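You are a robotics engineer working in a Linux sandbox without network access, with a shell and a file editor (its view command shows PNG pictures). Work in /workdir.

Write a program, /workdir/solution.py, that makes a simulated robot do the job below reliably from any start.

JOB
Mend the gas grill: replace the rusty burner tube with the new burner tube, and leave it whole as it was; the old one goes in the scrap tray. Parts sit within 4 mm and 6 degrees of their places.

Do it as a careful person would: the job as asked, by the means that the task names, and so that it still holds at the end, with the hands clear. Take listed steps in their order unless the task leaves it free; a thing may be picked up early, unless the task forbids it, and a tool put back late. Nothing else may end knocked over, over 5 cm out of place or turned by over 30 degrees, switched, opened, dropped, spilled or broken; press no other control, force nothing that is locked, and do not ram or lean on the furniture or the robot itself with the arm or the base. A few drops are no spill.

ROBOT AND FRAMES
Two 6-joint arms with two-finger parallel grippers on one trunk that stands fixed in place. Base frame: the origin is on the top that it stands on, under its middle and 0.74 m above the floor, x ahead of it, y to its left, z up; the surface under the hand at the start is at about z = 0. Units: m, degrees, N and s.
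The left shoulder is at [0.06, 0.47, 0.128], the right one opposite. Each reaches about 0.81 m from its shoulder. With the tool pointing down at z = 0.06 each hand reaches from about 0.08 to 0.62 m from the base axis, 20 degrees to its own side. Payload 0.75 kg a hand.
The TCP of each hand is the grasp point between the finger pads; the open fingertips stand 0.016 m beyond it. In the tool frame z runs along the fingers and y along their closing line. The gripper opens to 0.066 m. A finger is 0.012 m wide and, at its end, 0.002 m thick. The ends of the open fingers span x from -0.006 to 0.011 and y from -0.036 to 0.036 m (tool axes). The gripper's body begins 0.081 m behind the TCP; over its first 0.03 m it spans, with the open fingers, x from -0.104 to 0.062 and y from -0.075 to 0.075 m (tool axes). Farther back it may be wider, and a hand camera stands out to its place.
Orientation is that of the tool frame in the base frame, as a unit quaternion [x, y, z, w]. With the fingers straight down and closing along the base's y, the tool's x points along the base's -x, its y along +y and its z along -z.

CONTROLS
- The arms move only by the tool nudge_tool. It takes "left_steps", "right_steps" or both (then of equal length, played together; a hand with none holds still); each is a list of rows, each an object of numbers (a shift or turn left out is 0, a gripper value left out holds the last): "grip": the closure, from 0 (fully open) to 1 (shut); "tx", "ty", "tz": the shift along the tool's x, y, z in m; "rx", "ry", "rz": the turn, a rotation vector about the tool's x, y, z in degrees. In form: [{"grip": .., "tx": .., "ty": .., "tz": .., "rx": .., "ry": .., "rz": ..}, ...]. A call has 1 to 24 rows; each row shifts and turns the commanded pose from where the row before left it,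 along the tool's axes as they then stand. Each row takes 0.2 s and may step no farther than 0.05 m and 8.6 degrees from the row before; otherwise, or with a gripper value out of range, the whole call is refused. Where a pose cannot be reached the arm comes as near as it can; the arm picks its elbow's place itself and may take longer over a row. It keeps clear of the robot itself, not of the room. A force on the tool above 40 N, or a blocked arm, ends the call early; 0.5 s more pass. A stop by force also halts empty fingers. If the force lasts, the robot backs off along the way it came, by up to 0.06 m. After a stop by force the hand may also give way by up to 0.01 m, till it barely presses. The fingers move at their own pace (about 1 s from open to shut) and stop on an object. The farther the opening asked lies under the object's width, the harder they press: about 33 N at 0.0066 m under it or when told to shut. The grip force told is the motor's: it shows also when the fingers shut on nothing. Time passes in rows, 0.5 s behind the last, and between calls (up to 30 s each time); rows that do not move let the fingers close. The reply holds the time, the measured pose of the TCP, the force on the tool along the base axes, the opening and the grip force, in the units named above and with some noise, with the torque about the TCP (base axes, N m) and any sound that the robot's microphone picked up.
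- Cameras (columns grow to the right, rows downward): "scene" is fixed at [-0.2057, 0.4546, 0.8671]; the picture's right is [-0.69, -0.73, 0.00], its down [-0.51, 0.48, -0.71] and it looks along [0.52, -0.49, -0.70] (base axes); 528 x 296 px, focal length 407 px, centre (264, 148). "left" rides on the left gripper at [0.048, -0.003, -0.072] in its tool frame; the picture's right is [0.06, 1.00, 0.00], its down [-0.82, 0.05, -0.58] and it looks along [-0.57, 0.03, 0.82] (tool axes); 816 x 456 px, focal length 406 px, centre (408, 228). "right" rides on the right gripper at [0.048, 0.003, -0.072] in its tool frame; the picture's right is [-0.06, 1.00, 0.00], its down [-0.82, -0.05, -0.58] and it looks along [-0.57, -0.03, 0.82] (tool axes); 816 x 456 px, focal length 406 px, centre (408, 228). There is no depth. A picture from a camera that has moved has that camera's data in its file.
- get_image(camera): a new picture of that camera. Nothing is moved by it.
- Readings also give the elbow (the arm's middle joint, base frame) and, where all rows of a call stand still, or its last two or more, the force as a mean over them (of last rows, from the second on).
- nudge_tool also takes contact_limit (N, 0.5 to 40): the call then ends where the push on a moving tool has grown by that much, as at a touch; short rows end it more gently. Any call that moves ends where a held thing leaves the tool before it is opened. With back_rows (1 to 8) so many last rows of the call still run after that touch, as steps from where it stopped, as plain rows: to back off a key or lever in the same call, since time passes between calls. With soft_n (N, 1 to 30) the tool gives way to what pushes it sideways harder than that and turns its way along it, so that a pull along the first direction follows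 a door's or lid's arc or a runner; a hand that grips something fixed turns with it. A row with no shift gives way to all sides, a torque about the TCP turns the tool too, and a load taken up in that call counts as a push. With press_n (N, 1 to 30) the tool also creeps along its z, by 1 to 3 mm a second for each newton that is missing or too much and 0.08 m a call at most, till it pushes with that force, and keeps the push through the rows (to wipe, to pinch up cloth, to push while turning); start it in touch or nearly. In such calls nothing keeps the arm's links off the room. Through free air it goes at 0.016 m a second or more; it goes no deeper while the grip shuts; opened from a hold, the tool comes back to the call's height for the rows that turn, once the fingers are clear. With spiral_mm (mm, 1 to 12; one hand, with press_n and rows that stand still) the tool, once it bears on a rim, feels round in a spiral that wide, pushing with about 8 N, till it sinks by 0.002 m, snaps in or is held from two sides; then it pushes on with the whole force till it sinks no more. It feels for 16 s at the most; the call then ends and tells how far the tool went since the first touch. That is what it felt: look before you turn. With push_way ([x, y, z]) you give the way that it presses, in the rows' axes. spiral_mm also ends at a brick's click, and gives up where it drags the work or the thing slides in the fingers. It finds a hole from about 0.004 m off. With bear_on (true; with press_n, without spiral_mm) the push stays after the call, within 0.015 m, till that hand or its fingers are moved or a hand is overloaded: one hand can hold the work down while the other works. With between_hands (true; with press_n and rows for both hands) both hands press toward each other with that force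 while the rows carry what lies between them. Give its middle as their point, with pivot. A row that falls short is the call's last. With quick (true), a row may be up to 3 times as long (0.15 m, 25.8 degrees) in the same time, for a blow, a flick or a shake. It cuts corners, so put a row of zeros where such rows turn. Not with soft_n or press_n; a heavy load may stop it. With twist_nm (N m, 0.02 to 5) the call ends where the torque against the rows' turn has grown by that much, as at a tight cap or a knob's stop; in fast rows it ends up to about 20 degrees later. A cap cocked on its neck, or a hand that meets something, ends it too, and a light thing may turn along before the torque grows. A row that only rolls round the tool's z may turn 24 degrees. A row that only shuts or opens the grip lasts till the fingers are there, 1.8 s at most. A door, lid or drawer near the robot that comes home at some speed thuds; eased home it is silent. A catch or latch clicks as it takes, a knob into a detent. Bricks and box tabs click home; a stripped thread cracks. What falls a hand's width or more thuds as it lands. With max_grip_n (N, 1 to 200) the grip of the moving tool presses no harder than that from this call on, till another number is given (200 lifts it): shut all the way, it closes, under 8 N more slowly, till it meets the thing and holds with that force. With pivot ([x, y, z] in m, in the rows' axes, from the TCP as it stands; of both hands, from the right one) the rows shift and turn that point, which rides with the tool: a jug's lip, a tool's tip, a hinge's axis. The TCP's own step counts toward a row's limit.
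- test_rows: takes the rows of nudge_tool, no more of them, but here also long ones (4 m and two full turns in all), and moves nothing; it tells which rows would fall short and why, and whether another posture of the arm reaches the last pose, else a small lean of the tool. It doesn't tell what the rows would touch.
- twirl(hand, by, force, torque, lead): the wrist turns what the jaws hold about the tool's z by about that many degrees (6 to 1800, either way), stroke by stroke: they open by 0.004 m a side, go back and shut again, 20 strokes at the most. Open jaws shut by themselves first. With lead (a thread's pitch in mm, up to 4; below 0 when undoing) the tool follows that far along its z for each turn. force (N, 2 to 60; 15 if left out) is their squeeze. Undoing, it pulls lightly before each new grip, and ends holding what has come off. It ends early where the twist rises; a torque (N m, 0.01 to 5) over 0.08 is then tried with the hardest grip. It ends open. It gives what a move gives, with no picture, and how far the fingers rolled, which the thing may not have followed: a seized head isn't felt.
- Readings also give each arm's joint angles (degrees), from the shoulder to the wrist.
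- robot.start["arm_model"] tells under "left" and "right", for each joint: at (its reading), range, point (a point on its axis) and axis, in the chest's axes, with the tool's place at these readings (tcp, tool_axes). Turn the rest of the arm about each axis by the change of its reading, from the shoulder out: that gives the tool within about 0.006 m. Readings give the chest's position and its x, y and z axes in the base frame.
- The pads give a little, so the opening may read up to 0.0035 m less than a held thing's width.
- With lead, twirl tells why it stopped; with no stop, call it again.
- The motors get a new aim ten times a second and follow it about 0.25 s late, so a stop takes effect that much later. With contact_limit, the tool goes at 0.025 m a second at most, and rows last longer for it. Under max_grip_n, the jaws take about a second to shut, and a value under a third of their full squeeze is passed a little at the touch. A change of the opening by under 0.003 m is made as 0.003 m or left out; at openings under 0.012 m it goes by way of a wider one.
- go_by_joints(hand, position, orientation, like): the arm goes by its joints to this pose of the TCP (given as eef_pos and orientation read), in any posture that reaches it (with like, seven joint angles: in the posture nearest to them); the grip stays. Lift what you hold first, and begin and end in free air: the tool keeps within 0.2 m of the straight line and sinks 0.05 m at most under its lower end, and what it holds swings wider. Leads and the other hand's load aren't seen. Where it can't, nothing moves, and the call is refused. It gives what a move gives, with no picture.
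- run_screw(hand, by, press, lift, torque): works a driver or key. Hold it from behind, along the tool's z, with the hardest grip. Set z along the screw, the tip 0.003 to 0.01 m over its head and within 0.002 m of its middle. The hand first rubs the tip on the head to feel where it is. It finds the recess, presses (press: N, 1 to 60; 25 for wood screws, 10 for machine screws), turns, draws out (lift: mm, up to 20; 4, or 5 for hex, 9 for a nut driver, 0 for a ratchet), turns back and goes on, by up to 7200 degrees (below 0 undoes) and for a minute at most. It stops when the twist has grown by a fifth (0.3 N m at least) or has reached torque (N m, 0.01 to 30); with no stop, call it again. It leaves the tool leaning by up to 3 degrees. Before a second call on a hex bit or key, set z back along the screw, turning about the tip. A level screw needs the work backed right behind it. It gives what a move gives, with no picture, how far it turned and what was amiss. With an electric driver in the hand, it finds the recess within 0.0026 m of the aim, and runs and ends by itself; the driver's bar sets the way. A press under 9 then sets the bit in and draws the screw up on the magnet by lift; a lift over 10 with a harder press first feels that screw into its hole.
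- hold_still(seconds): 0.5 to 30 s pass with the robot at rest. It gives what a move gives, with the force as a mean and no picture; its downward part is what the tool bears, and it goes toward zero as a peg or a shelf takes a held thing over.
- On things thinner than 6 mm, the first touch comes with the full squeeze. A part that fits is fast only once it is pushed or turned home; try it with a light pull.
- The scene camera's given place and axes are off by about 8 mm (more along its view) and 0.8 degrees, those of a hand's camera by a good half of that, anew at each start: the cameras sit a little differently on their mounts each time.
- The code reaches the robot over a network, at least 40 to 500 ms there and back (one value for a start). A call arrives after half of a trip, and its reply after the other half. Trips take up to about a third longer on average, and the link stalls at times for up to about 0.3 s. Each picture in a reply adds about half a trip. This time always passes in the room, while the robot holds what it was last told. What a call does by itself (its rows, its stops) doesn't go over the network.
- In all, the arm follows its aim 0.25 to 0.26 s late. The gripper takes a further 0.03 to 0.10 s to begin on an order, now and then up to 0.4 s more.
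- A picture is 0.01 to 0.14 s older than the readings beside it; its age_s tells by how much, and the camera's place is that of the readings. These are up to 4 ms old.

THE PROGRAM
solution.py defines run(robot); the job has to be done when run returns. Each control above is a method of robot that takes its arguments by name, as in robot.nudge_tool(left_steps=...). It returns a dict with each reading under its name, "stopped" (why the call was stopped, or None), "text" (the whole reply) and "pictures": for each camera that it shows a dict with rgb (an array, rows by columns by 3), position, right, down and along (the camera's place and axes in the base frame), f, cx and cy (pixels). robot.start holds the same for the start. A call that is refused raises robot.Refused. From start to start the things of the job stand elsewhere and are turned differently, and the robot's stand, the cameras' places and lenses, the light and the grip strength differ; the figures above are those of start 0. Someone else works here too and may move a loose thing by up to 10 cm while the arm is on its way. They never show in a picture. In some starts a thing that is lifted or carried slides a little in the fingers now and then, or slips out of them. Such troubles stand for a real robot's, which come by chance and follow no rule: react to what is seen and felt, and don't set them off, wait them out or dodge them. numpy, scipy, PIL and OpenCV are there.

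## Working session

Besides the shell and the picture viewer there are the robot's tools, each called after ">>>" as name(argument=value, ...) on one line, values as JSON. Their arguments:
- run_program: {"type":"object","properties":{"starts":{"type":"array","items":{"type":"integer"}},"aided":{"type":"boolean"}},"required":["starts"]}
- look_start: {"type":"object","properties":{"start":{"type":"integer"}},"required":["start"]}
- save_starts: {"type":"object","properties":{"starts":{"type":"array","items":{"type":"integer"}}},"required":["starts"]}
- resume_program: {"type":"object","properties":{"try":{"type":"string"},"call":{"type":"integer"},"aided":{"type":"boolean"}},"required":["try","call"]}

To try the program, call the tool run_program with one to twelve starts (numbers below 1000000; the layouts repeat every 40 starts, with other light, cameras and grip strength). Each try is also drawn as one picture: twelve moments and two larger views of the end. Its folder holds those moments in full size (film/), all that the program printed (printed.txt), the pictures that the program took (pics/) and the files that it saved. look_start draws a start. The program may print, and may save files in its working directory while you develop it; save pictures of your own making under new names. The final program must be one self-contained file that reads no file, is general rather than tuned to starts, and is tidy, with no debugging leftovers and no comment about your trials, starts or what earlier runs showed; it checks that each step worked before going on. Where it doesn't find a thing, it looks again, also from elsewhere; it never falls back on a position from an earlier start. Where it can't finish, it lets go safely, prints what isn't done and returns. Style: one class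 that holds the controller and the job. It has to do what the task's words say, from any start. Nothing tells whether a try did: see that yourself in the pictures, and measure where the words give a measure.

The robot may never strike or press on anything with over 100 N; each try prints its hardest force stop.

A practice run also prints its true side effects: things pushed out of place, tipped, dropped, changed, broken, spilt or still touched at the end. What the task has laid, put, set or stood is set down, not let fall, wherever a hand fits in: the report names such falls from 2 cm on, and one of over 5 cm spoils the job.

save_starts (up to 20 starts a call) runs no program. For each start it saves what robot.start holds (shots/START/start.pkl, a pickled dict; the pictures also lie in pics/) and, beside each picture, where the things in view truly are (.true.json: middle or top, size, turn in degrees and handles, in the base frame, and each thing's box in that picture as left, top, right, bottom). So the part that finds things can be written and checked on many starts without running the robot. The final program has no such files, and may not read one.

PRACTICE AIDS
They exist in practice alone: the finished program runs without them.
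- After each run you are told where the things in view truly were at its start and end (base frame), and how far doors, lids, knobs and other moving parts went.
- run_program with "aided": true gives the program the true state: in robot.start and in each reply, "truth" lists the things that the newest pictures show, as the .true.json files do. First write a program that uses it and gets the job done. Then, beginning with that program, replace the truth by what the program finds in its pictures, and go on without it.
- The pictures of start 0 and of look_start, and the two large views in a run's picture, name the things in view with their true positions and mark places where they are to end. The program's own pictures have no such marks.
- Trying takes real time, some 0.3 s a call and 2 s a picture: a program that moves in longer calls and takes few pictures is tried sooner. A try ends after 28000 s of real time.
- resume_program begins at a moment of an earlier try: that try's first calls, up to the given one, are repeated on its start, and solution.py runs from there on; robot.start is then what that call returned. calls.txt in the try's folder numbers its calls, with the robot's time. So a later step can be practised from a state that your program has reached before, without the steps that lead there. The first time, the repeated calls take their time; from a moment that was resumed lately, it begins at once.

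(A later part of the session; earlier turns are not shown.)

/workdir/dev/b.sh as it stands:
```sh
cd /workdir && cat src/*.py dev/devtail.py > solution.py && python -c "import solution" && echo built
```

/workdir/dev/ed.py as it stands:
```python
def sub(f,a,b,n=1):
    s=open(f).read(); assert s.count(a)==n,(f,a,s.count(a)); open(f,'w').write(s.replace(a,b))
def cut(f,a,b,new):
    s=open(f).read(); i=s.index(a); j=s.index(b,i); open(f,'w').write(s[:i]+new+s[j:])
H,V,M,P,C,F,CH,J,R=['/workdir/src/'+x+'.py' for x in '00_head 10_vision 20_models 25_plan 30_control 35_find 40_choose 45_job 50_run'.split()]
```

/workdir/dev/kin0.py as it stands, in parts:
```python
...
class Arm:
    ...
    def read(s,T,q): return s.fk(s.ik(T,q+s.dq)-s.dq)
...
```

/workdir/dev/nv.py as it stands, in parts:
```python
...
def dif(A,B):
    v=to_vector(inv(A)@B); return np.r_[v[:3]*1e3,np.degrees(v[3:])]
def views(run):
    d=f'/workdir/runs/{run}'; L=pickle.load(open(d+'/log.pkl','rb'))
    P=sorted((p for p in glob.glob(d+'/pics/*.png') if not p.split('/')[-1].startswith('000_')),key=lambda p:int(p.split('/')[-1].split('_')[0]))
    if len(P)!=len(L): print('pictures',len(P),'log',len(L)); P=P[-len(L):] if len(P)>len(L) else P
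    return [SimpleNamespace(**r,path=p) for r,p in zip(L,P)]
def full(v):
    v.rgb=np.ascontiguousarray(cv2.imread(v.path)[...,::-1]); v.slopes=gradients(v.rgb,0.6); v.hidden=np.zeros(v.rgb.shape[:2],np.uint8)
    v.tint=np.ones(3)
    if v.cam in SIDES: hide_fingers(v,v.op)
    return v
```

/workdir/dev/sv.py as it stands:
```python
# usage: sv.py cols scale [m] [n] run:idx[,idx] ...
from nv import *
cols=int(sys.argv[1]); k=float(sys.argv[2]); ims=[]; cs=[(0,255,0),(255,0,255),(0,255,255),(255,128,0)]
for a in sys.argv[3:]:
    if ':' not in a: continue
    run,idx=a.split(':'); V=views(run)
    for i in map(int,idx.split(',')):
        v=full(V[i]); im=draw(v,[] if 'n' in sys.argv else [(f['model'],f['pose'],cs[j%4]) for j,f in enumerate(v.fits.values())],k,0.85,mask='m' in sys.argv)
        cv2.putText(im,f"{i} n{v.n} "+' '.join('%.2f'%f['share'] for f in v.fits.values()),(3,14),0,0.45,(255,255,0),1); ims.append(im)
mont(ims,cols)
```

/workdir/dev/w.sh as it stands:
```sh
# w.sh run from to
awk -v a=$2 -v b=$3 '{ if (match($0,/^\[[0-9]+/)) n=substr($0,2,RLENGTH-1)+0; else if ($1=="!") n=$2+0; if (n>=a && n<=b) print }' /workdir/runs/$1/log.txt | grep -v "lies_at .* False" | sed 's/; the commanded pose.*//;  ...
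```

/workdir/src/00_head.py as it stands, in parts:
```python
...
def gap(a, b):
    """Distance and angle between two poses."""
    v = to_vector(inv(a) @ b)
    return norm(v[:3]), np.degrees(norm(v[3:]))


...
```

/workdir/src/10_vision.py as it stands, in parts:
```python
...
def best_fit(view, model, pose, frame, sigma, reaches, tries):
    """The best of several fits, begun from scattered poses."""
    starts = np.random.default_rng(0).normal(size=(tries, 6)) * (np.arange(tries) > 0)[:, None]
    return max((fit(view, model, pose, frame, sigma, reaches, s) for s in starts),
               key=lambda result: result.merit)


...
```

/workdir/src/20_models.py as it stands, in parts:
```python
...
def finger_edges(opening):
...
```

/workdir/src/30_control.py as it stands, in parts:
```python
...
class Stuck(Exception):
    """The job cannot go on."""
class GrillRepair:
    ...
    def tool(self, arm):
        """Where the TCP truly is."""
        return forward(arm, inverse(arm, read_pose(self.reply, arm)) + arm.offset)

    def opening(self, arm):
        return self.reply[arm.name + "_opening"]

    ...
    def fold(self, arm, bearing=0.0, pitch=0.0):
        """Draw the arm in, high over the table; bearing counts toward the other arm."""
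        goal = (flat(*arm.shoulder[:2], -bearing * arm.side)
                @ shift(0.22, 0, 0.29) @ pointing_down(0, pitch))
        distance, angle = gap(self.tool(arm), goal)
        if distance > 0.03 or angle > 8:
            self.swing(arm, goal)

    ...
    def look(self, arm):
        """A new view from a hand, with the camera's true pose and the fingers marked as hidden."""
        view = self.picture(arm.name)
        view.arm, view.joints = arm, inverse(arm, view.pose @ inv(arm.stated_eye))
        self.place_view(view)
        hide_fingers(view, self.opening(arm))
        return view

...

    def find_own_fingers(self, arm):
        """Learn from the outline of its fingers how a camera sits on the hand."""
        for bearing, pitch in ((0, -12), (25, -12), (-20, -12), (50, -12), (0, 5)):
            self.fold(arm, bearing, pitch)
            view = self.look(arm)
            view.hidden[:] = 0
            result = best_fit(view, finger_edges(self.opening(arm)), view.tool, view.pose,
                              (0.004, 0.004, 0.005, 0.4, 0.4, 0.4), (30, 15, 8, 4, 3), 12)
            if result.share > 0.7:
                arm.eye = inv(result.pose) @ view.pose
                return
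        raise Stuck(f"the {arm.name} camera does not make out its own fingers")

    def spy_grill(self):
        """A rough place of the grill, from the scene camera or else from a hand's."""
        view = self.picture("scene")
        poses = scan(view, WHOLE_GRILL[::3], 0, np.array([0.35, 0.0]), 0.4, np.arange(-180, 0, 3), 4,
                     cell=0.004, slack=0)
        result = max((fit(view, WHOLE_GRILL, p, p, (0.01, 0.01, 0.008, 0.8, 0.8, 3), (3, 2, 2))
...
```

>>> run_program(starts=[129,138,139,141,142,143,144,145,146,147,148,149], aided=true)

```text
start 129: the program ran to its end; ended at 787 s after 352 calls; force stops 0; side effects: none; picture: runs/031_start129/film.png
truly, at the start (base frame, m): gas grill middle [0.262, 0.074, 0.064], turned -86.0 degrees; burner tube middle [0.278, 0.16, 0.058], turned -86.0 degrees; heat shield middle [0.274, 0.159, 0.088], turned -86.0 degrees; grill grate middle [0.274, 0.159, 0.116], turned -86.0 degrees; burner tube middle [0.298, -0.182, 0.013], turned -94.0 degrees; heat shield middle [0.286, -0.008, 0.088], turned -86.0 degrees; grill grate middle [0.286, -0.008, 0.116], turned -86.0 degrees; rusty burner tube middle [0.29, -0.008, 0.058], turned -86.0 degrees; scrap tray top [0.35, -0.285, 0.004], turned -90.0 degrees; scrap tray middle [0.35, -0.285, 0.014], turned -90.0 degrees; leaflet middle [0.618, -0.274, 0.133], turned -86.0 degrees
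truly, at the end (base frame, m): gas grill middle [0.262, 0.074, 0.064], turned -86.0 degrees; burner tube middle [0.278, 0.16, 0.058], turned -86.0 degrees; heat shield middle [0.274, 0.159, 0.088], turned -86.0 degrees; grill grate middle [0.274, 0.159, 0.116], turned -86.0 degrees; burner tube middle [0.291, -0.008, 0.058], turned -86.0 degrees; heat shield middle [0.286, -0.008, 0.088], turned -86.0 degrees; grill grate middle [0.286, -0.01, 0.116], turned -86.0 degrees; rusty burner tube middle [0.349, -0.287, 0.017], turned -90.0 degrees; scrap tray top [0.35, -0.285, 0.004], turned -90.0 degrees; scrap tray middle [0.35, -0.285, 0.014], turned -90.0 degrees; leaflet middle [0.618, -0.274, 0.133], turned -86.0 degrees
DONE calls 352 views 76 t 786.8 real 726 cpu 73 | !115:stopped in row 7 (right , 168:moved new, !296:stopped in row 10 (left , 343:slide2

start 138: the program ran to its end; ended at 800 s after 409 calls; force stops 0; side effects: none; picture: runs/031_start138/film.png
truly, at the start (base frame, m): gas grill middle [0.278, 0.173, 0.064], turned -72.0 degrees; burner tube middle [0.273, 0.26, 0.058], turned -72.0 degrees; heat shield middle [0.269, 0.259, 0.088], turned -72.0 degrees; grill grate middle [0.269, 0.259, 0.116], turned -72.0 degrees; burner tube middle [0.162, -0.194, 0.013], turned 171.0 degrees; heat shield middle [0.321, 0.099, 0.088], turned -72.0 degrees; grill grate middle [0.321, 0.099, 0.116], turned -72.0 degrees; rusty burner tube middle [0.325, 0.1, 0.058], turned -72.0 degrees; scrap tray top [0.35, -0.385, 0.004], turned -90.0 degrees; scrap tray middle [0.35, -0.385, 0.014], turned -90.0 degrees
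truly, at the end (base frame, m): gas grill middle [0.278, 0.173, 0.064], turned -72.0 degrees; burner tube middle [0.273, 0.26, 0.058], turned -72.0 degrees; heat shield middle [0.269, 0.259, 0.088], turned -72.0 degrees; grill grate middle [0.269, 0.259, 0.116], turned -72.0 degrees; burner tube middle [0.325, 0.099, 0.058], turned -72.0 degrees; heat shield middle [0.319, 0.098, 0.088], turned -72.0 degrees; grill grate middle [0.322, 0.097, 0.116], turned -72.0 degrees; rusty burner tube middle [0.347, -0.386, 0.017], turned 90.0 degrees; scrap tray top [0.35, -0.385, 0.004], turned -90.0 degrees; scrap tray middle [0.35, -0.385, 0.014], turned -90.0 degrees; leaflet middle [0.649, -0.378, 0.133], turned -86.0 degrees
DONE calls 409 views 87 t 800.5 real 774 cpu 89 | 173:unseen new, 400:slide1

start 139: the program ran to its end; ended at 569 s after 289 calls; force stops 0; side effects: none; picture: runs/031_start139/film.png
truly, at the start (base frame, m): gas grill middle [0.359, 0.088, 0.064], turned -52.0 degrees; burner tube middle [0.324, 0.167, 0.058], turned -52.0 degrees; heat shield middle [0.321, 0.165, 0.088], turned -52.0 degrees; grill grate middle [0.321, 0.165, 0.116], turned -52.0 degrees; burner tube middle [0.389, -0.273, 0.013], turned -85.0 degrees; heat shield middle [0.425, 0.033, 0.088], turned -52.0 degrees; grill grate middle [0.425, 0.033, 0.116], turned -52.0 degrees; rusty burner tube middle [0.428, 0.035, 0.058], turned -52.0 degrees; scrap tray top [0.35, -0.385, 0.004], turned -90.0 degrees; scrap tray middle [0.35, -0.385, 0.014], turned -90.0 degrees
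truly, at the end (base frame, m): gas grill middle [0.359, 0.088, 0.064], turned -52.0 degrees; grill grate middle [0.321, 0.165, 0.116], turned -52.0 degrees; heat shield middle [0.426, 0.034, 0.088], turned -52.0 degrees; grill grate middle [0.424, 0.035, 0.116], turned -52.0 degrees; rusty burner tube middle [0.344, -0.385, 0.017], turned -90.0 degrees; scrap tray top [0.35, -0.385, 0.004], turned -90.0 degrees; scrap tray middle [0.35, -0.385, 0.014], turned -90.0 degrees; leaflet middle [0.679, -0.414, 0.133], turned -97.0 degrees
DONE calls 289 views 63 t 569.0 real 539 cpu 41 | 280:slide1

start 141: the program ran to its end; ended at 793 s after 383 calls; force stops 0; side effects: none; picture: runs/031_start141/film.png
truly, at the start (base frame, m): gas grill middle [0.331, 0.122, 0.064], turned -37.0 degrees; burner tube middle [0.277, 0.191, 0.058], turned -37.0 degrees; heat shield middle [0.274, 0.187, 0.088], turned -37.0 degrees; grill grate middle [0.274, 0.187, 0.116], turned -37.0 degrees; burner tube middle [0.28, -0.19, 0.013], turned -117.0 degrees; heat shield middle [0.408, 0.086, 0.088], turned -37.0 degrees; grill grate middle [0.408, 0.086, 0.116], turned -37.0 degrees; rusty burner tube middle [0.411, 0.089, 0.058], turned -37.0 degrees; scrap tray top [0.35, -0.385, 0.004], turned -90.0 degrees; scrap tray middle [0.35, -0.385, 0.014], turned -90.0 degrees
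truly, at the end (base frame, m): gas grill middle [0.331, 0.122, 0.064], turned -37.0 degrees; burner tube middle [0.277, 0.191, 0.058], turned -37.0 degrees; heat shield middle [0.274, 0.187, 0.088], turned -37.0 degrees; grill grate middle [0.274, 0.187, 0.116], turned -37.0 degrees; burner tube middle [0.41, 0.09, 0.058], turned -37.0 degrees; heat shield middle [0.408, 0.088, 0.088], turned -37.0 degrees; grill grate middle [0.407, 0.086, 0.116], turned -37.0 degrees; rusty burner tube middle [0.345, -0.384, 0.017], turned 90.0 degrees; scrap tray top [0.35, -0.385, 0.004], turned -90.0 degrees; scrap tray middle [0.35, -0.385, 0.014], turned -90.0 degrees; leaflet middle [0.654, -0.375, 0.133], turned -103.0 degrees
DONE calls 383 views 86 t 792.7 real 755 cpu 79 | 164:moved new, 374:slide1

start 142: the program ran to its end; ended at 547 s after 274 calls; force stops 0; side effects: none; picture: runs/031_start142/film.png
truly, at the start (base frame, m): gas grill middle [0.369, 0.016, 0.064], turned -53.0 degrees; burner tube middle [0.336, 0.096, 0.058], turned -53.0 degrees; heat shield middle [0.333, 0.094, 0.088], turned -53.0 degrees; grill grate middle [0.333, 0.094, 0.116], turned -53.0 degrees; burner tube middle [0.318, -0.297, 0.013], turned 75.0 degrees; heat shield middle [0.433, -0.041, 0.088], turned -53.0 degrees; grill grate middle [0.433, -0.041, 0.116], turned -53.0 degrees; rusty burner tube middle [0.436, -0.039, 0.058], turned -53.0 degrees; scrap tray top [0.35, -0.435, 0.004], turned -90.0 degrees; scrap tray middle [0.35, -0.435, 0.014], turned -90.0 degrees; leaflet middle [0.648, -0.482, 0.133], turned -96.0 degrees
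truly, at the end (base frame, m): gas grill middle [0.369, 0.016, 0.064], turned -53.0 degrees; burner tube middle [0.336, 0.096, 0.058], turned -53.0 degrees; heat shield middle [0.333, 0.094, 0.088], turned -53.0 degrees; grill grate middle [0.333, 0.094, 0.116], turned -53.0 degrees; burner tube middle [0.436, -0.038, 0.058], turned -53.0 degrees; heat shield middle [0.433, -0.041, 0.088], turned -53.0 degrees; grill grate middle [0.433, -0.041, 0.116], turned -53.0 degrees; rusty burner tube middle [0.352, -0.434, 0.017], turned -90.0 degrees; scrap tray top [0.35, -0.435, 0.004], turned -90.0 degrees; scrap tray middle [0.35, -0.435, 0.014], turned -90.0 degrees; leaflet middle [0.648, -0.482, 0.133], turned -96.0 degrees
DONE calls 274 views 63 t 547.1 real 517 cpu 38 | 265:slide1

start 143: the program ran to its end; ended at 733 s after 370 calls; force stops 0; side effects: none; picture: runs/031_start143/film.png
truly, at the start (base frame, m): gas grill middle [0.293, 0.004, 0.064], turned -78.0 degrees; burner tube middle [0.297, 0.09, 0.058], turned -78.0 degrees; heat shield middle [0.293, 0.09, 0.088], turned -78.0 degrees; grill grate middle [0.293, 0.09, 0.116], turned -78.0 degrees; burner tube middle [0.268, -0.272, 0.013], turned 93.0 degrees; heat shield middle [0.329, -0.074, 0.088], turned -78.0 degrees; grill grate middle [0.329, -0.074, 0.116], turned -78.0 degrees; rusty burner tube middle [0.333, -0.074, 0.058], turned -78.0 degrees; scrap tray top [0.35, -0.385, 0.004], turned -90.0 degrees; scrap tray middle [0.35, -0.385, 0.014], turned -90.0 degrees; leaflet middle [0.659, -0.404, 0.133], turned -90.0 degrees
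truly, at the end (base frame, m): gas grill middle [0.293, 0.004, 0.064], turned -78.0 degrees; burner tube middle [0.297, 0.091, 0.058], turned -78.0 degrees; heat shield middle [0.293, 0.09, 0.088], turned -78.0 degrees; grill grate middle [0.293, 0.09, 0.116], turned -78.0 degrees; heat shield middle [0.33, -0.075, 0.088], turned -77.0 degrees; grill grate middle [0.327, -0.074, 0.116], turned -78.0 degrees; rusty burner tube middle [0.344, -0.387, 0.017], turned -90.0 degrees; scrap tray top [0.35, -0.385, 0.004], turned -90.0 degrees; scrap tray middle [0.35, -0.385, 0.014], turned -90.0 degrees; leaflet middle [0.659, -0.404, 0.133], turned -90.0 degrees
DONE calls 370 views 81 t 732.6 real 708 cpu 57 | !141:stopped in row 5 (right , 225:noseat new, 227:retreat new, 360:slide2

start 144: the program ran to its end; ended at 841 s after 377 calls; force stops 0; side effects: none; picture: runs/031_start144/film.png
truly, at the start (base frame, m): gas grill middle [0.401, 0.196, 0.064], turned -57.0 degrees; burner tube middle [0.373, 0.278, 0.058], turned -57.0 degrees; heat shield middle [0.37, 0.276, 0.088], turned -57.0 degrees; grill grate middle [0.37, 0.276, 0.116], turned -57.0 degrees; burner tube middle [0.368, -0.151, 0.013], turned 110.0 degrees; heat shield middle [0.462, 0.136, 0.088], turned -57.0 degrees; grill grate middle [0.462, 0.136, 0.116], turned -57.0 degrees; rusty burner tube middle [0.466, 0.138, 0.058], turned -57.0 degrees; scrap tray top [0.35, -0.285, 0.004], turned -90.0 degrees; scrap tray middle [0.35, -0.285, 0.014], turned -90.0 degrees
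truly, at the end (base frame, m): gas grill middle [0.401, 0.196, 0.064], turned -57.0 degrees; heat shield middle [0.37, 0.276, 0.088], turned -57.0 degrees; grill grate middle [0.37, 0.276, 0.116], turned -57.0 degrees; burner tube middle [0.467, 0.137, 0.058], turned -57.0 degrees; heat shield middle [0.463, 0.135, 0.088], turned -57.0 degrees; grill grate middle [0.463, 0.137, 0.116], turned -57.0 degrees; rusty burner tube middle [0.347, -0.286, 0.017], turned -90.0 degrees; scrap tray top [0.35, -0.285, 0.004], turned -90.0 degrees; scrap tray middle [0.35, -0.285, 0.014], turned -90.0 degrees; leaflet middle [0.634, -0.288, 0.133], turned -96.0 degrees
DONE calls 377 views 85 t 840.9 real 737 cpu 67 | 368:slide2

start 145: the program ran to its end; ended at 925 s after 411 calls; force stops 0; side effects: none; picture: runs/031_start145/film.png
truly, at the start (base frame, m): gas grill middle [0.373, 0.132, 0.064], turned -90.0 degrees; burner tube middle [0.395, 0.216, 0.058], turned -90.0 degrees; heat shield middle [0.391, 0.216, 0.088], turned -90.0 degrees; grill grate middle [0.391, 0.216, 0.116], turned -90.0 degrees; burner tube middle [0.394, -0.148, 0.013], turned 75.0 degrees; heat shield middle [0.391, 0.048, 0.088], turned -90.0 degrees; grill grate middle [0.391, 0.048, 0.116], turned -90.0 degrees; rusty burner tube middle [0.395, 0.048, 0.058], turned -90.0 degrees; scrap tray top [0.35, -0.285, 0.004], turned -90.0 degrees; scrap tray middle [0.35, -0.285, 0.014], turned -90.0 degrees
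truly, at the end (base frame, m): gas grill middle [0.373, 0.132, 0.064], turned -90.0 degrees; burner tube middle [0.395, 0.216, 0.058], turned -90.0 degrees; heat shield middle [0.391, 0.216, 0.088], turned -90.0 degrees; grill grate middle [0.391, 0.216, 0.116], turned -90.0 degrees; burner tube middle [0.396, 0.048, 0.058], turned -90.0 degrees; heat shield middle [0.392, 0.048, 0.088], turned -90.0 degrees; grill grate middle [0.393, 0.048, 0.116], turned -90.0 degrees; rusty burner tube middle [0.346, -0.281, 0.017], turned -90.0 degrees; scrap tray top [0.35, -0.285, 0.004], turned -90.0 degrees; scrap tray middle [0.35, -0.285, 0.014], turned -90.0 degrees; leaflet middle [0.652, -0.353, 0.133], turned -93.0 degrees
DONE calls 411 views 91 t 924.7 real 839 cpu 92 | 161:unseen new, 181:drag new, 291:unseen rus, 402:slide1

start 146: the program ran to its end; ended at 671 s after 350 calls; force stops 0; side effects: none; picture: runs/031_start146/film.png
truly, at the start (base frame, m): gas grill middle [0.347, 0.231, 0.064], turned -104.0 degrees; burner tube middle [0.389, 0.307, 0.058], turned -104.0 degrees; heat shield middle [0.385, 0.308, 0.088], turned -104.0 degrees; grill grate middle [0.385, 0.308, 0.116], turned -104.0 degrees; burner tube middle [0.376, -0.075, 0.013], turned 101.0 degrees; heat shield middle [0.344, 0.145, 0.088], turned -104.0 degrees; grill grate middle [0.344, 0.145, 0.116], turned -104.0 degrees; rusty burner tube middle [0.348, 0.144, 0.058], turned -104.0 degrees; scrap tray top [0.35, -0.285, 0.004], turned -90.0 degrees; scrap tray middle [0.35, -0.285, 0.014], turned -90.0 degrees
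truly, at the end (base frame, m): gas grill middle [0.347, 0.231, 0.064], turned -104.0 degrees; burner tube middle [0.389, 0.307, 0.058], turned -104.0 degrees; heat shield middle [0.385, 0.308, 0.088], turned -104.0 degrees; grill grate middle [0.385, 0.308, 0.116], turned -104.0 degrees; burner tube middle [0.349, 0.143, 0.058], turned -104.0 degrees; heat shield middle [0.345, 0.144, 0.088], turned -104.0 degrees; grill grate middle [0.345, 0.143, 0.116], turned -104.0 degrees; rusty burner tube middle [0.347, -0.283, 0.017], turned 90.0 degrees; scrap tray top [0.35, -0.285, 0.004], turned -90.0 degrees; scrap tray middle [0.35, -0.285, 0.014], turned -90.0 degrees; leaflet middle [0.639, -0.346, 0.133], turned -100.0 degrees
DONE calls 350 views 80 t 670.9 real 646 cpu 62 | !86:stopped in row 11 (left , 268:moved hea, 341:slide2

start 147: the program ran to its end; ended at 766 s after 391 calls; force stops 0; side effects: none; picture: runs/031_start147/film.png
truly, at the start (base frame, m): gas grill middle [0.347, 0.185, 0.064], turned -115.0 degrees; burner tube middle [0.403, 0.252, 0.058], turned -115.0 degrees; heat shield middle [0.4, 0.253, 0.088], turned -115.0 degrees; grill grate middle [0.4, 0.253, 0.116], turned -115.0 degrees; burner tube middle [0.43, -0.118, 0.013], turned -98.0 degrees; heat shield middle [0.328, 0.101, 0.088], turned -115.0 degrees; grill grate middle [0.328, 0.101, 0.116], turned -115.0 degrees; rusty burner tube middle [0.331, 0.1, 0.058], turned -115.0 degrees; scrap tray top [0.35, -0.285, 0.004], turned -90.0 degrees; scrap tray middle [0.35, -0.285, 0.014], turned -90.0 degrees
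truly, at the end (base frame, m): gas grill middle [0.347, 0.185, 0.064], turned -115.0 degrees; burner tube middle [0.403, 0.252, 0.058], turned -115.0 degrees; heat shield middle [0.4, 0.253, 0.088], turned -115.0 degrees; grill grate middle [0.4, 0.253, 0.116], turned -115.0 degrees; burner tube middle [0.331, 0.099, 0.058], turned -115.0 degrees; heat shield middle [0.329, 0.101, 0.088], turned -116.0 degrees; grill grate middle [0.329, 0.103, 0.116], turned -115.0 degrees; rusty burner tube middle [0.349, -0.281, 0.017], turned 90.0 degrees; scrap tray top [0.35, -0.285, 0.004], turned -90.0 degrees; scrap tray middle [0.35, -0.285, 0.014], turned -90.0 degrees
DONE calls 391 views 84 t 765.5 real 707 cpu 63 | !332:stopped in row 15 (left , 382:slide4

start 148: the program ran to its end; ended at 635 s after 288 calls; force stops 0; side effects: none; picture: runs/031_start148/film.png
truly, at the start (base frame, m): gas grill middle [0.305, 0.126, 0.064], turned -85.0 degrees; burner tube middle [0.319, 0.212, 0.058], turned -85.0 degrees; heat shield middle [0.315, 0.211, 0.088], turned -85.0 degrees; grill grate middle [0.315, 0.211, 0.116], turned -85.0 degrees; burner tube middle [0.443, -0.235, 0.013], turned 116.0 degrees; heat shield middle [0.331, 0.044, 0.088], turned -85.0 degrees; grill grate middle [0.331, 0.044, 0.116], turned -85.0 degrees; rusty burner tube middle [0.335, 0.044, 0.058], turned -85.0 degrees; scrap tray top [0.35, -0.385, 0.004], turned -90.0 degrees; scrap tray middle [0.35, -0.385, 0.014], turned -90.0 degrees; leaflet middle [0.695, -0.29, 0.133], turned -91.0 degrees
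truly, at the end (base frame, m): gas grill middle [0.305, 0.126, 0.064], turned -85.0 degrees; burner tube middle [0.319, 0.212, 0.058], turned -85.0 degrees; heat shield middle [0.315, 0.211, 0.088], turned -85.0 degrees; grill grate middle [0.315, 0.211, 0.116], turned -85.0 degrees; burner tube middle [0.335, 0.043, 0.058], turned -85.0 degrees; heat shield middle [0.333, 0.044, 0.088], turned -85.0 degrees; grill grate middle [0.329, 0.044, 0.116], turned -85.0 degrees; rusty burner tube middle [0.352, -0.375, 0.017], turned -90.0 degrees; scrap tray top [0.35, -0.385, 0.004], turned -90.0 degrees; scrap tray middle [0.35, -0.385, 0.014], turned -90.0 degrees
DONE calls 288 views 64 t 634.6 real 570 cpu 42 | 279:slide2

start 149: the program ran to its end; ended at 38 s after 21 calls; force stops 0; side effects: none; picture: runs/031_start149/film.png
truly, at the start (base frame, m): gas grill middle [0.354, -0.04, 0.064], turned -110.0 degrees; burner tube middle [0.404, 0.031, 0.058], turned -110.0 degrees; heat shield middle [0.4, 0.033, 0.088], turned -110.0 degrees; grill grate middle [0.4, 0.033, 0.116], turned -110.0 degrees; burner tube middle [0.371, -0.363, 0.013], turned -101.0 degrees; heat shield middle [0.342, -0.125, 0.088], turned -110.0 degrees; grill grate middle [0.342, -0.125, 0.116], turned -110.0 degrees; rusty burner tube middle [0.346, -0.126, 0.058], turned -110.0 degrees; scrap tray top [0.35, -0.485, 0.004], turned -90.0 degrees; scrap tray middle [0.35, -0.485, 0.014], turned -90.0 degrees; leaflet middle [0.64, -0.54, 0.133], turned -88.0 degrees
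truly, at the end (base frame, m): gas grill middle [0.354, -0.04, 0.064], turned -110.0 degrees; burner tube middle [0.404, 0.031, 0.058], turned -110.0 degrees; heat shield middle [0.4, 0.033, 0.088], turned -110.0 degrees; grill grate middle [0.4, 0.033, 0.116], turned -110.0 degrees; burner tube middle [0.371, -0.363, 0.013], turned -101.0 degrees; heat shield middle [0.342, -0.125, 0.088], turned -110.0 degrees; grill grate middle [0.342, -0.125, 0.116], turned -110.0 degrees; rusty burner tube middle [0.346, -0.126, 0.058], turned -110.0 degrees; scrap tray top [0.35, -0.485, 0.004], turned -90.0 degrees; scrap tray middle [0.35, -0.485, 0.014], turned -90.0 degrees; leaflet middle [0.64, -0.54, 0.133], turned -88.0 degrees
FAIL Stuck('the right camera does not make out its own fingers') calls 21 views 6 t 38.1 real 29 cpu 2 |
```

```bash
cd /workdir/dev; python sv.py 3 0.6 031_start149:0,1,2,3,4,5; bash w.sh 031_start143 196 230 190 | grep -v "step miss"
```

```text
[196 v44] settle 1 [ 0.9 -0.1 -0.2] 0.44
[197 v44] grip True 0.96/185 op 0.0211
[198 v45] in hand 0.92/176 op 0.0211 slide [ 0.3 0.1 0.6 -0. 0.3 0. ] skew 0.0 at (0.262 -0.275 0.000 yaw 92 tilt 0.5) F [-0.3 0. 2.6] TRUE err [-6.1 -3.4 0.5] yaw -1 tilt 0
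[201 v46] in hand 0.92/177 op 0.0210 slide [ 0. -0.1 -0.2 -0.1 -0.3 -0.2] skew 0.0 at (0.265 -0.276 0.148 yaw 92 tilt 0.5) F [ 0.1 1. -2.5] TRUE err [-6.5 -3.9 1. ] yaw -0 tilt 0
[203 v46] settle 2 [ 0.3 -0.3 -2.5] 0.44
[206 v47] in hand 0.89/169 op 0.0208 slide [-1.2 0.5 -1.1 1.3 5.5 0. ] skew 3.8 at [-3.6 -0.7 97.9 1.2 5.3 -0.1] F [-3.6 -4.7 -2.5] TRUE err [-4.5 -4.3 -0.3] yaw -0 tilt 6
[206 v47] grill_stays True 0.89/169 0.83/41 [-0.2 -1.6 -1.5 -0.2 0.4 0.1]
[208 v47] settle 2 [-0.1 -0.3 0.7] 0.16
[210 v48] in hand 0.84/159 op 0.0208 slide [-0.2 0.1 0.1 0.1 0.8 0.1] skew 4.6 at [ 0.5 1.3 29.1 0.1 4.5 0. ] F [-1.7 -1.3 -1.1] TRUE err [-5.5 -3.6 -0.1] yaw -0 tilt 4
[217 v48] settle 7 [-0. 0.3 0.3] 0.16
[218 v48] touch miss(grill axes) [0.7 0.2 8.5] [ 0. -0. -0.5] F [ 2.3 -1.7 15.9]
[219 v49] in hand 0.73/128 op 0.0207 slide [-0.8 0.7 0. 2.7 3.4 0.3] skew 8.0 at [-2.2 1.5 5.5 2.8 8.2 -0.3] F [-1.2 -2.6 15.9] TRUE err [-5.3 -3.9 0.2] yaw -0 tilt 9
[221 v49] touch miss(grill axes) [1.3 0.5 5.6] [ 0.3 0.1 -0.7] F [ 5.2 -5.7 4.7]
[222 v50] in hand 0.78/133 op 0.0207 slide [-0.3 0.1 0.2 0.6 1.1 0.2] skew 9.0 at [-2.3 1.4 1.7 0.8 9.4 -0.5] F [-4.5 -6.3 4.7] TRUE err [-5. -3. 0.4] yaw -1 tilt 9
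[225 v51] in hand 0.79/135 op 0.0207 slide [ 0.1 -0.1 -0. -0.1 -0.2 0. ] skew 8.8 at [-2.5 0.5 28.8 0.7 9.2 -0.6] F [ 1.2 0.8 -2.5] TRUE err [-4.8 -3.9 0.5] yaw -1 tilt 9
[225 v51] seat False
[227 v51] RETREAT new tube 1.6 (0.090 -0.205 0.000 yaw -150 tilt 0.0)
[229 v52] in hand 0.88/151 op 0.0207 slide [-0.1 -0.3 -0.1 -0.1 0.4 0. ] skew 9.3 at (0.091 -0.202 0.151 yaw -150 tilt 10.6) F [ 0.2 2.5 -0.5] TRUE err [-6.2 -2.1 1.4] yaw -1 tilt 10
```

View /workdir/dev/a.png

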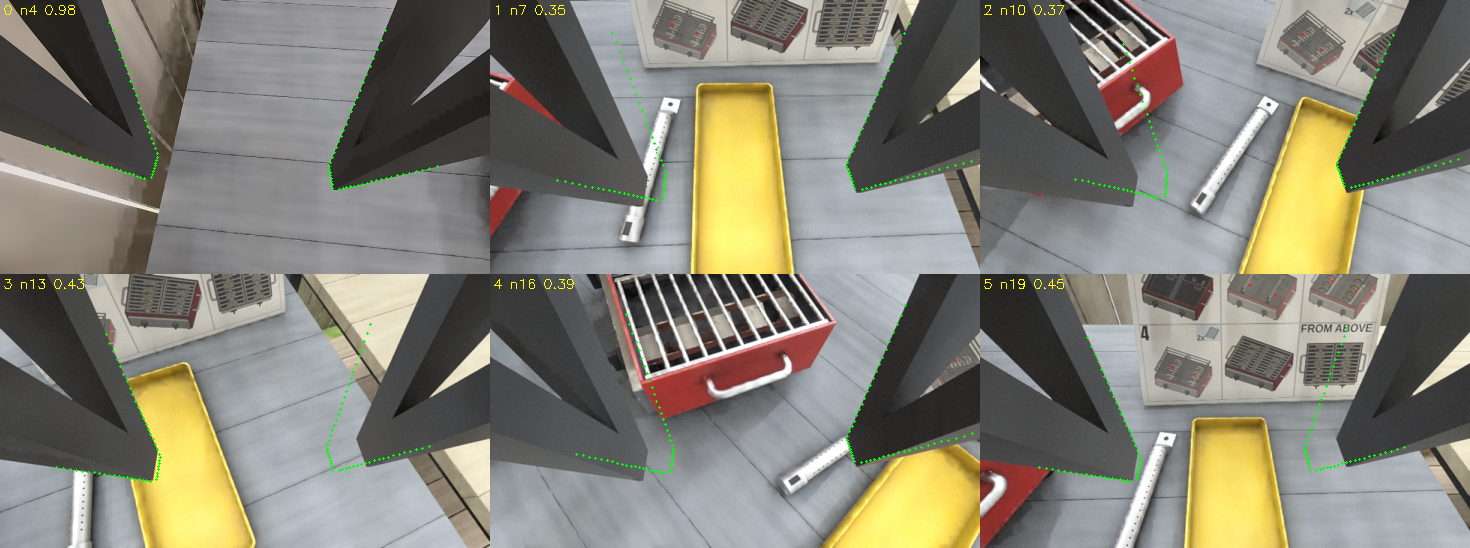

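```bash
cd /workdir/dev; cat > f8.py <<'E'
from nv import *
out=[]
for run in sorted(r.split('/')[-1] for p in ('020','021','027','030','031') for r in glob.glob(f'/workdir/runs/{p}*')):
    for i,v in enumerate(views(run)[:6]):
        if v.cam=='scene': break
        v=full(v); v.hidden[:]=0; E=finger_edges(v.op)
        a=best_fit(v,E,v.tool,v.pose,(0.004,0.004,0.005,0.4,0.4,0.4),(30,15,8,4,3),12)
        b=best_fit(v,E,v.tool,v.pose,(0.005,0.005,0.009,0.4,0.4,0.4),(30,15,8,4,3),50)
        d=dif(v.pose,v.tool@inv(b.pose)@v.pose); out.append([a.share,b.share,*d,gap(a.pose,b.pose)[0]*1e3])
        if a.share<0.8 or b.share<0.8 or out[-1][-1]>0.3: print(run,i,np.array(out[-1]))
out=np.array(out); print(len(out),out.std(0),np.abs(out).max(0),out.min(0)[:2])
E
time python f8.py
```

```text
020_start104 0 [ 0.75  0.75 -0.32  2.78 -9.03  0.14  0.21  0.03  0.02]
020_start94 0 [ 0.8   0.8   0.04  0.54 -0.87 -0.36  0.23 -0.25  0.01]
020_start95 0 [ 0.79  0.79 -0.96 -0.76  3.87  0.05  0.02 -0.07  0.  ]
021_start106 0 [ 0.8   0.81  2.19 -0.05 -8.13  0.05 -0.01 -0.14  0.02]
021_start111 0 [ 0.76  0.76  2.67  1.85 -8.38  0.08 -0.14 -0.43  0.01]
021_start115 0 [ 0.62  0.9   0.38 -5.45 -9.1  -0.23  0.27  0.22  9.65]
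021_start115 1 [ 0.6   0.66  0.56 -5.05 -9.23  0.02  0.14  0.17  8.69]
021_start118 1 [ 0.68  0.98  2.02  3.51 11.14 -0.01 -0.51 -0.31  1.58]
021_start118 2 [ 0.46  0.95  1.97  3.5  11.14 -0.04 -0.47 -0.29 17.67]
027_start124 0 [ 0.64  0.91  0.75  4.33 10.18 -0.    0.24 -0.    1.91]
027_start124 1 [ 0.47  0.89  0.77  4.37 10.19  0.03  0.23 -0.01  6.23]
030_start135 0 [ 0.66  0.84  1.81  4.67 10.1   0.05  0.14 -0.15  0.14]
030_start135 1 [ 0.53  0.74  0.77  5.59  7.26  0.03  0.22 -0.38  2.63]
031_start144 0 [ 0.76  0.76  2.17 -0.52  2.45  0.2   0.32 -0.13  0.01]
031_start146 0 [ 0.7   0.7   2.11  2.42 -4.12  0.08  0.19 -0.2   0.01]
031_start149 1 [ 0.35  0.93  4.93  1.58 19.49  0.16 -0.35  0.18  8.87]
031_start149 2 [ 0.37  0.84  4.83  1.6  19.51  0.16 -0.27  0.23 15.28]
031_start149 3 [ 0.43  0.96  4.95  1.52 19.53  0.13 -0.37  0.16 17.29]
031_start149 4 [ 0.39  0.73  0.09 -1.5  28.73  0.15  0.47 -0.55 23.42]
031_start149 5 [ 0.45  0.95  4.91  1.52 19.48  0.11 -0.33  0.19 18.84]
133 [0.14 0.07 2.58 2.95 7.19 0.2  0.26 0.28 3.79] [ 1.    1.    7.59  7.6  28.73  0.58  0.56  0.75 23.42] [0.35 0.66]
real	1m24.567s
user	1m23.502s
sys	0m0.910s
```

```bash
cd /workdir; cat > /tmp/e.py <<'E'
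exec(open('/workdir/dev/ed.py').read())
cut(C,"    def find_own_fingers","        raise Stuck(f\"the {arm.name} camera does not make out its own",'''    def find_own_fingers(self, arm):
        """Learn from the outline of its fingers how a camera sits on the hand.

        A fit that is less than clear has to be confirmed before another background.
        """
        eyes = []
        for bearing, pitch in product((0, 25, -20, 50), (-12, 5)):
            self.fold(arm, bearing, pitch)
            view = self.look(arm)
            view.hidden[:] = 0
            result = best_fit(view, finger_edges(self.opening(arm)), view.tool, view.pose,
                              (0.005, 0.005, 0.009, 0.4, 0.4, 0.4), (30, 15, 8, 4, 3), 100)
            eye = inv(result.pose) @ view.pose
            if result.share > (0.66 if any(gap(eye, other)[0] < 0.0007 for other in eyes) else 0.86):
                arm.eye = eye
                return
            eyes.append(eye)
''')
E
python /tmp/e.py; bash dev/b.sh
```

```text
built
```

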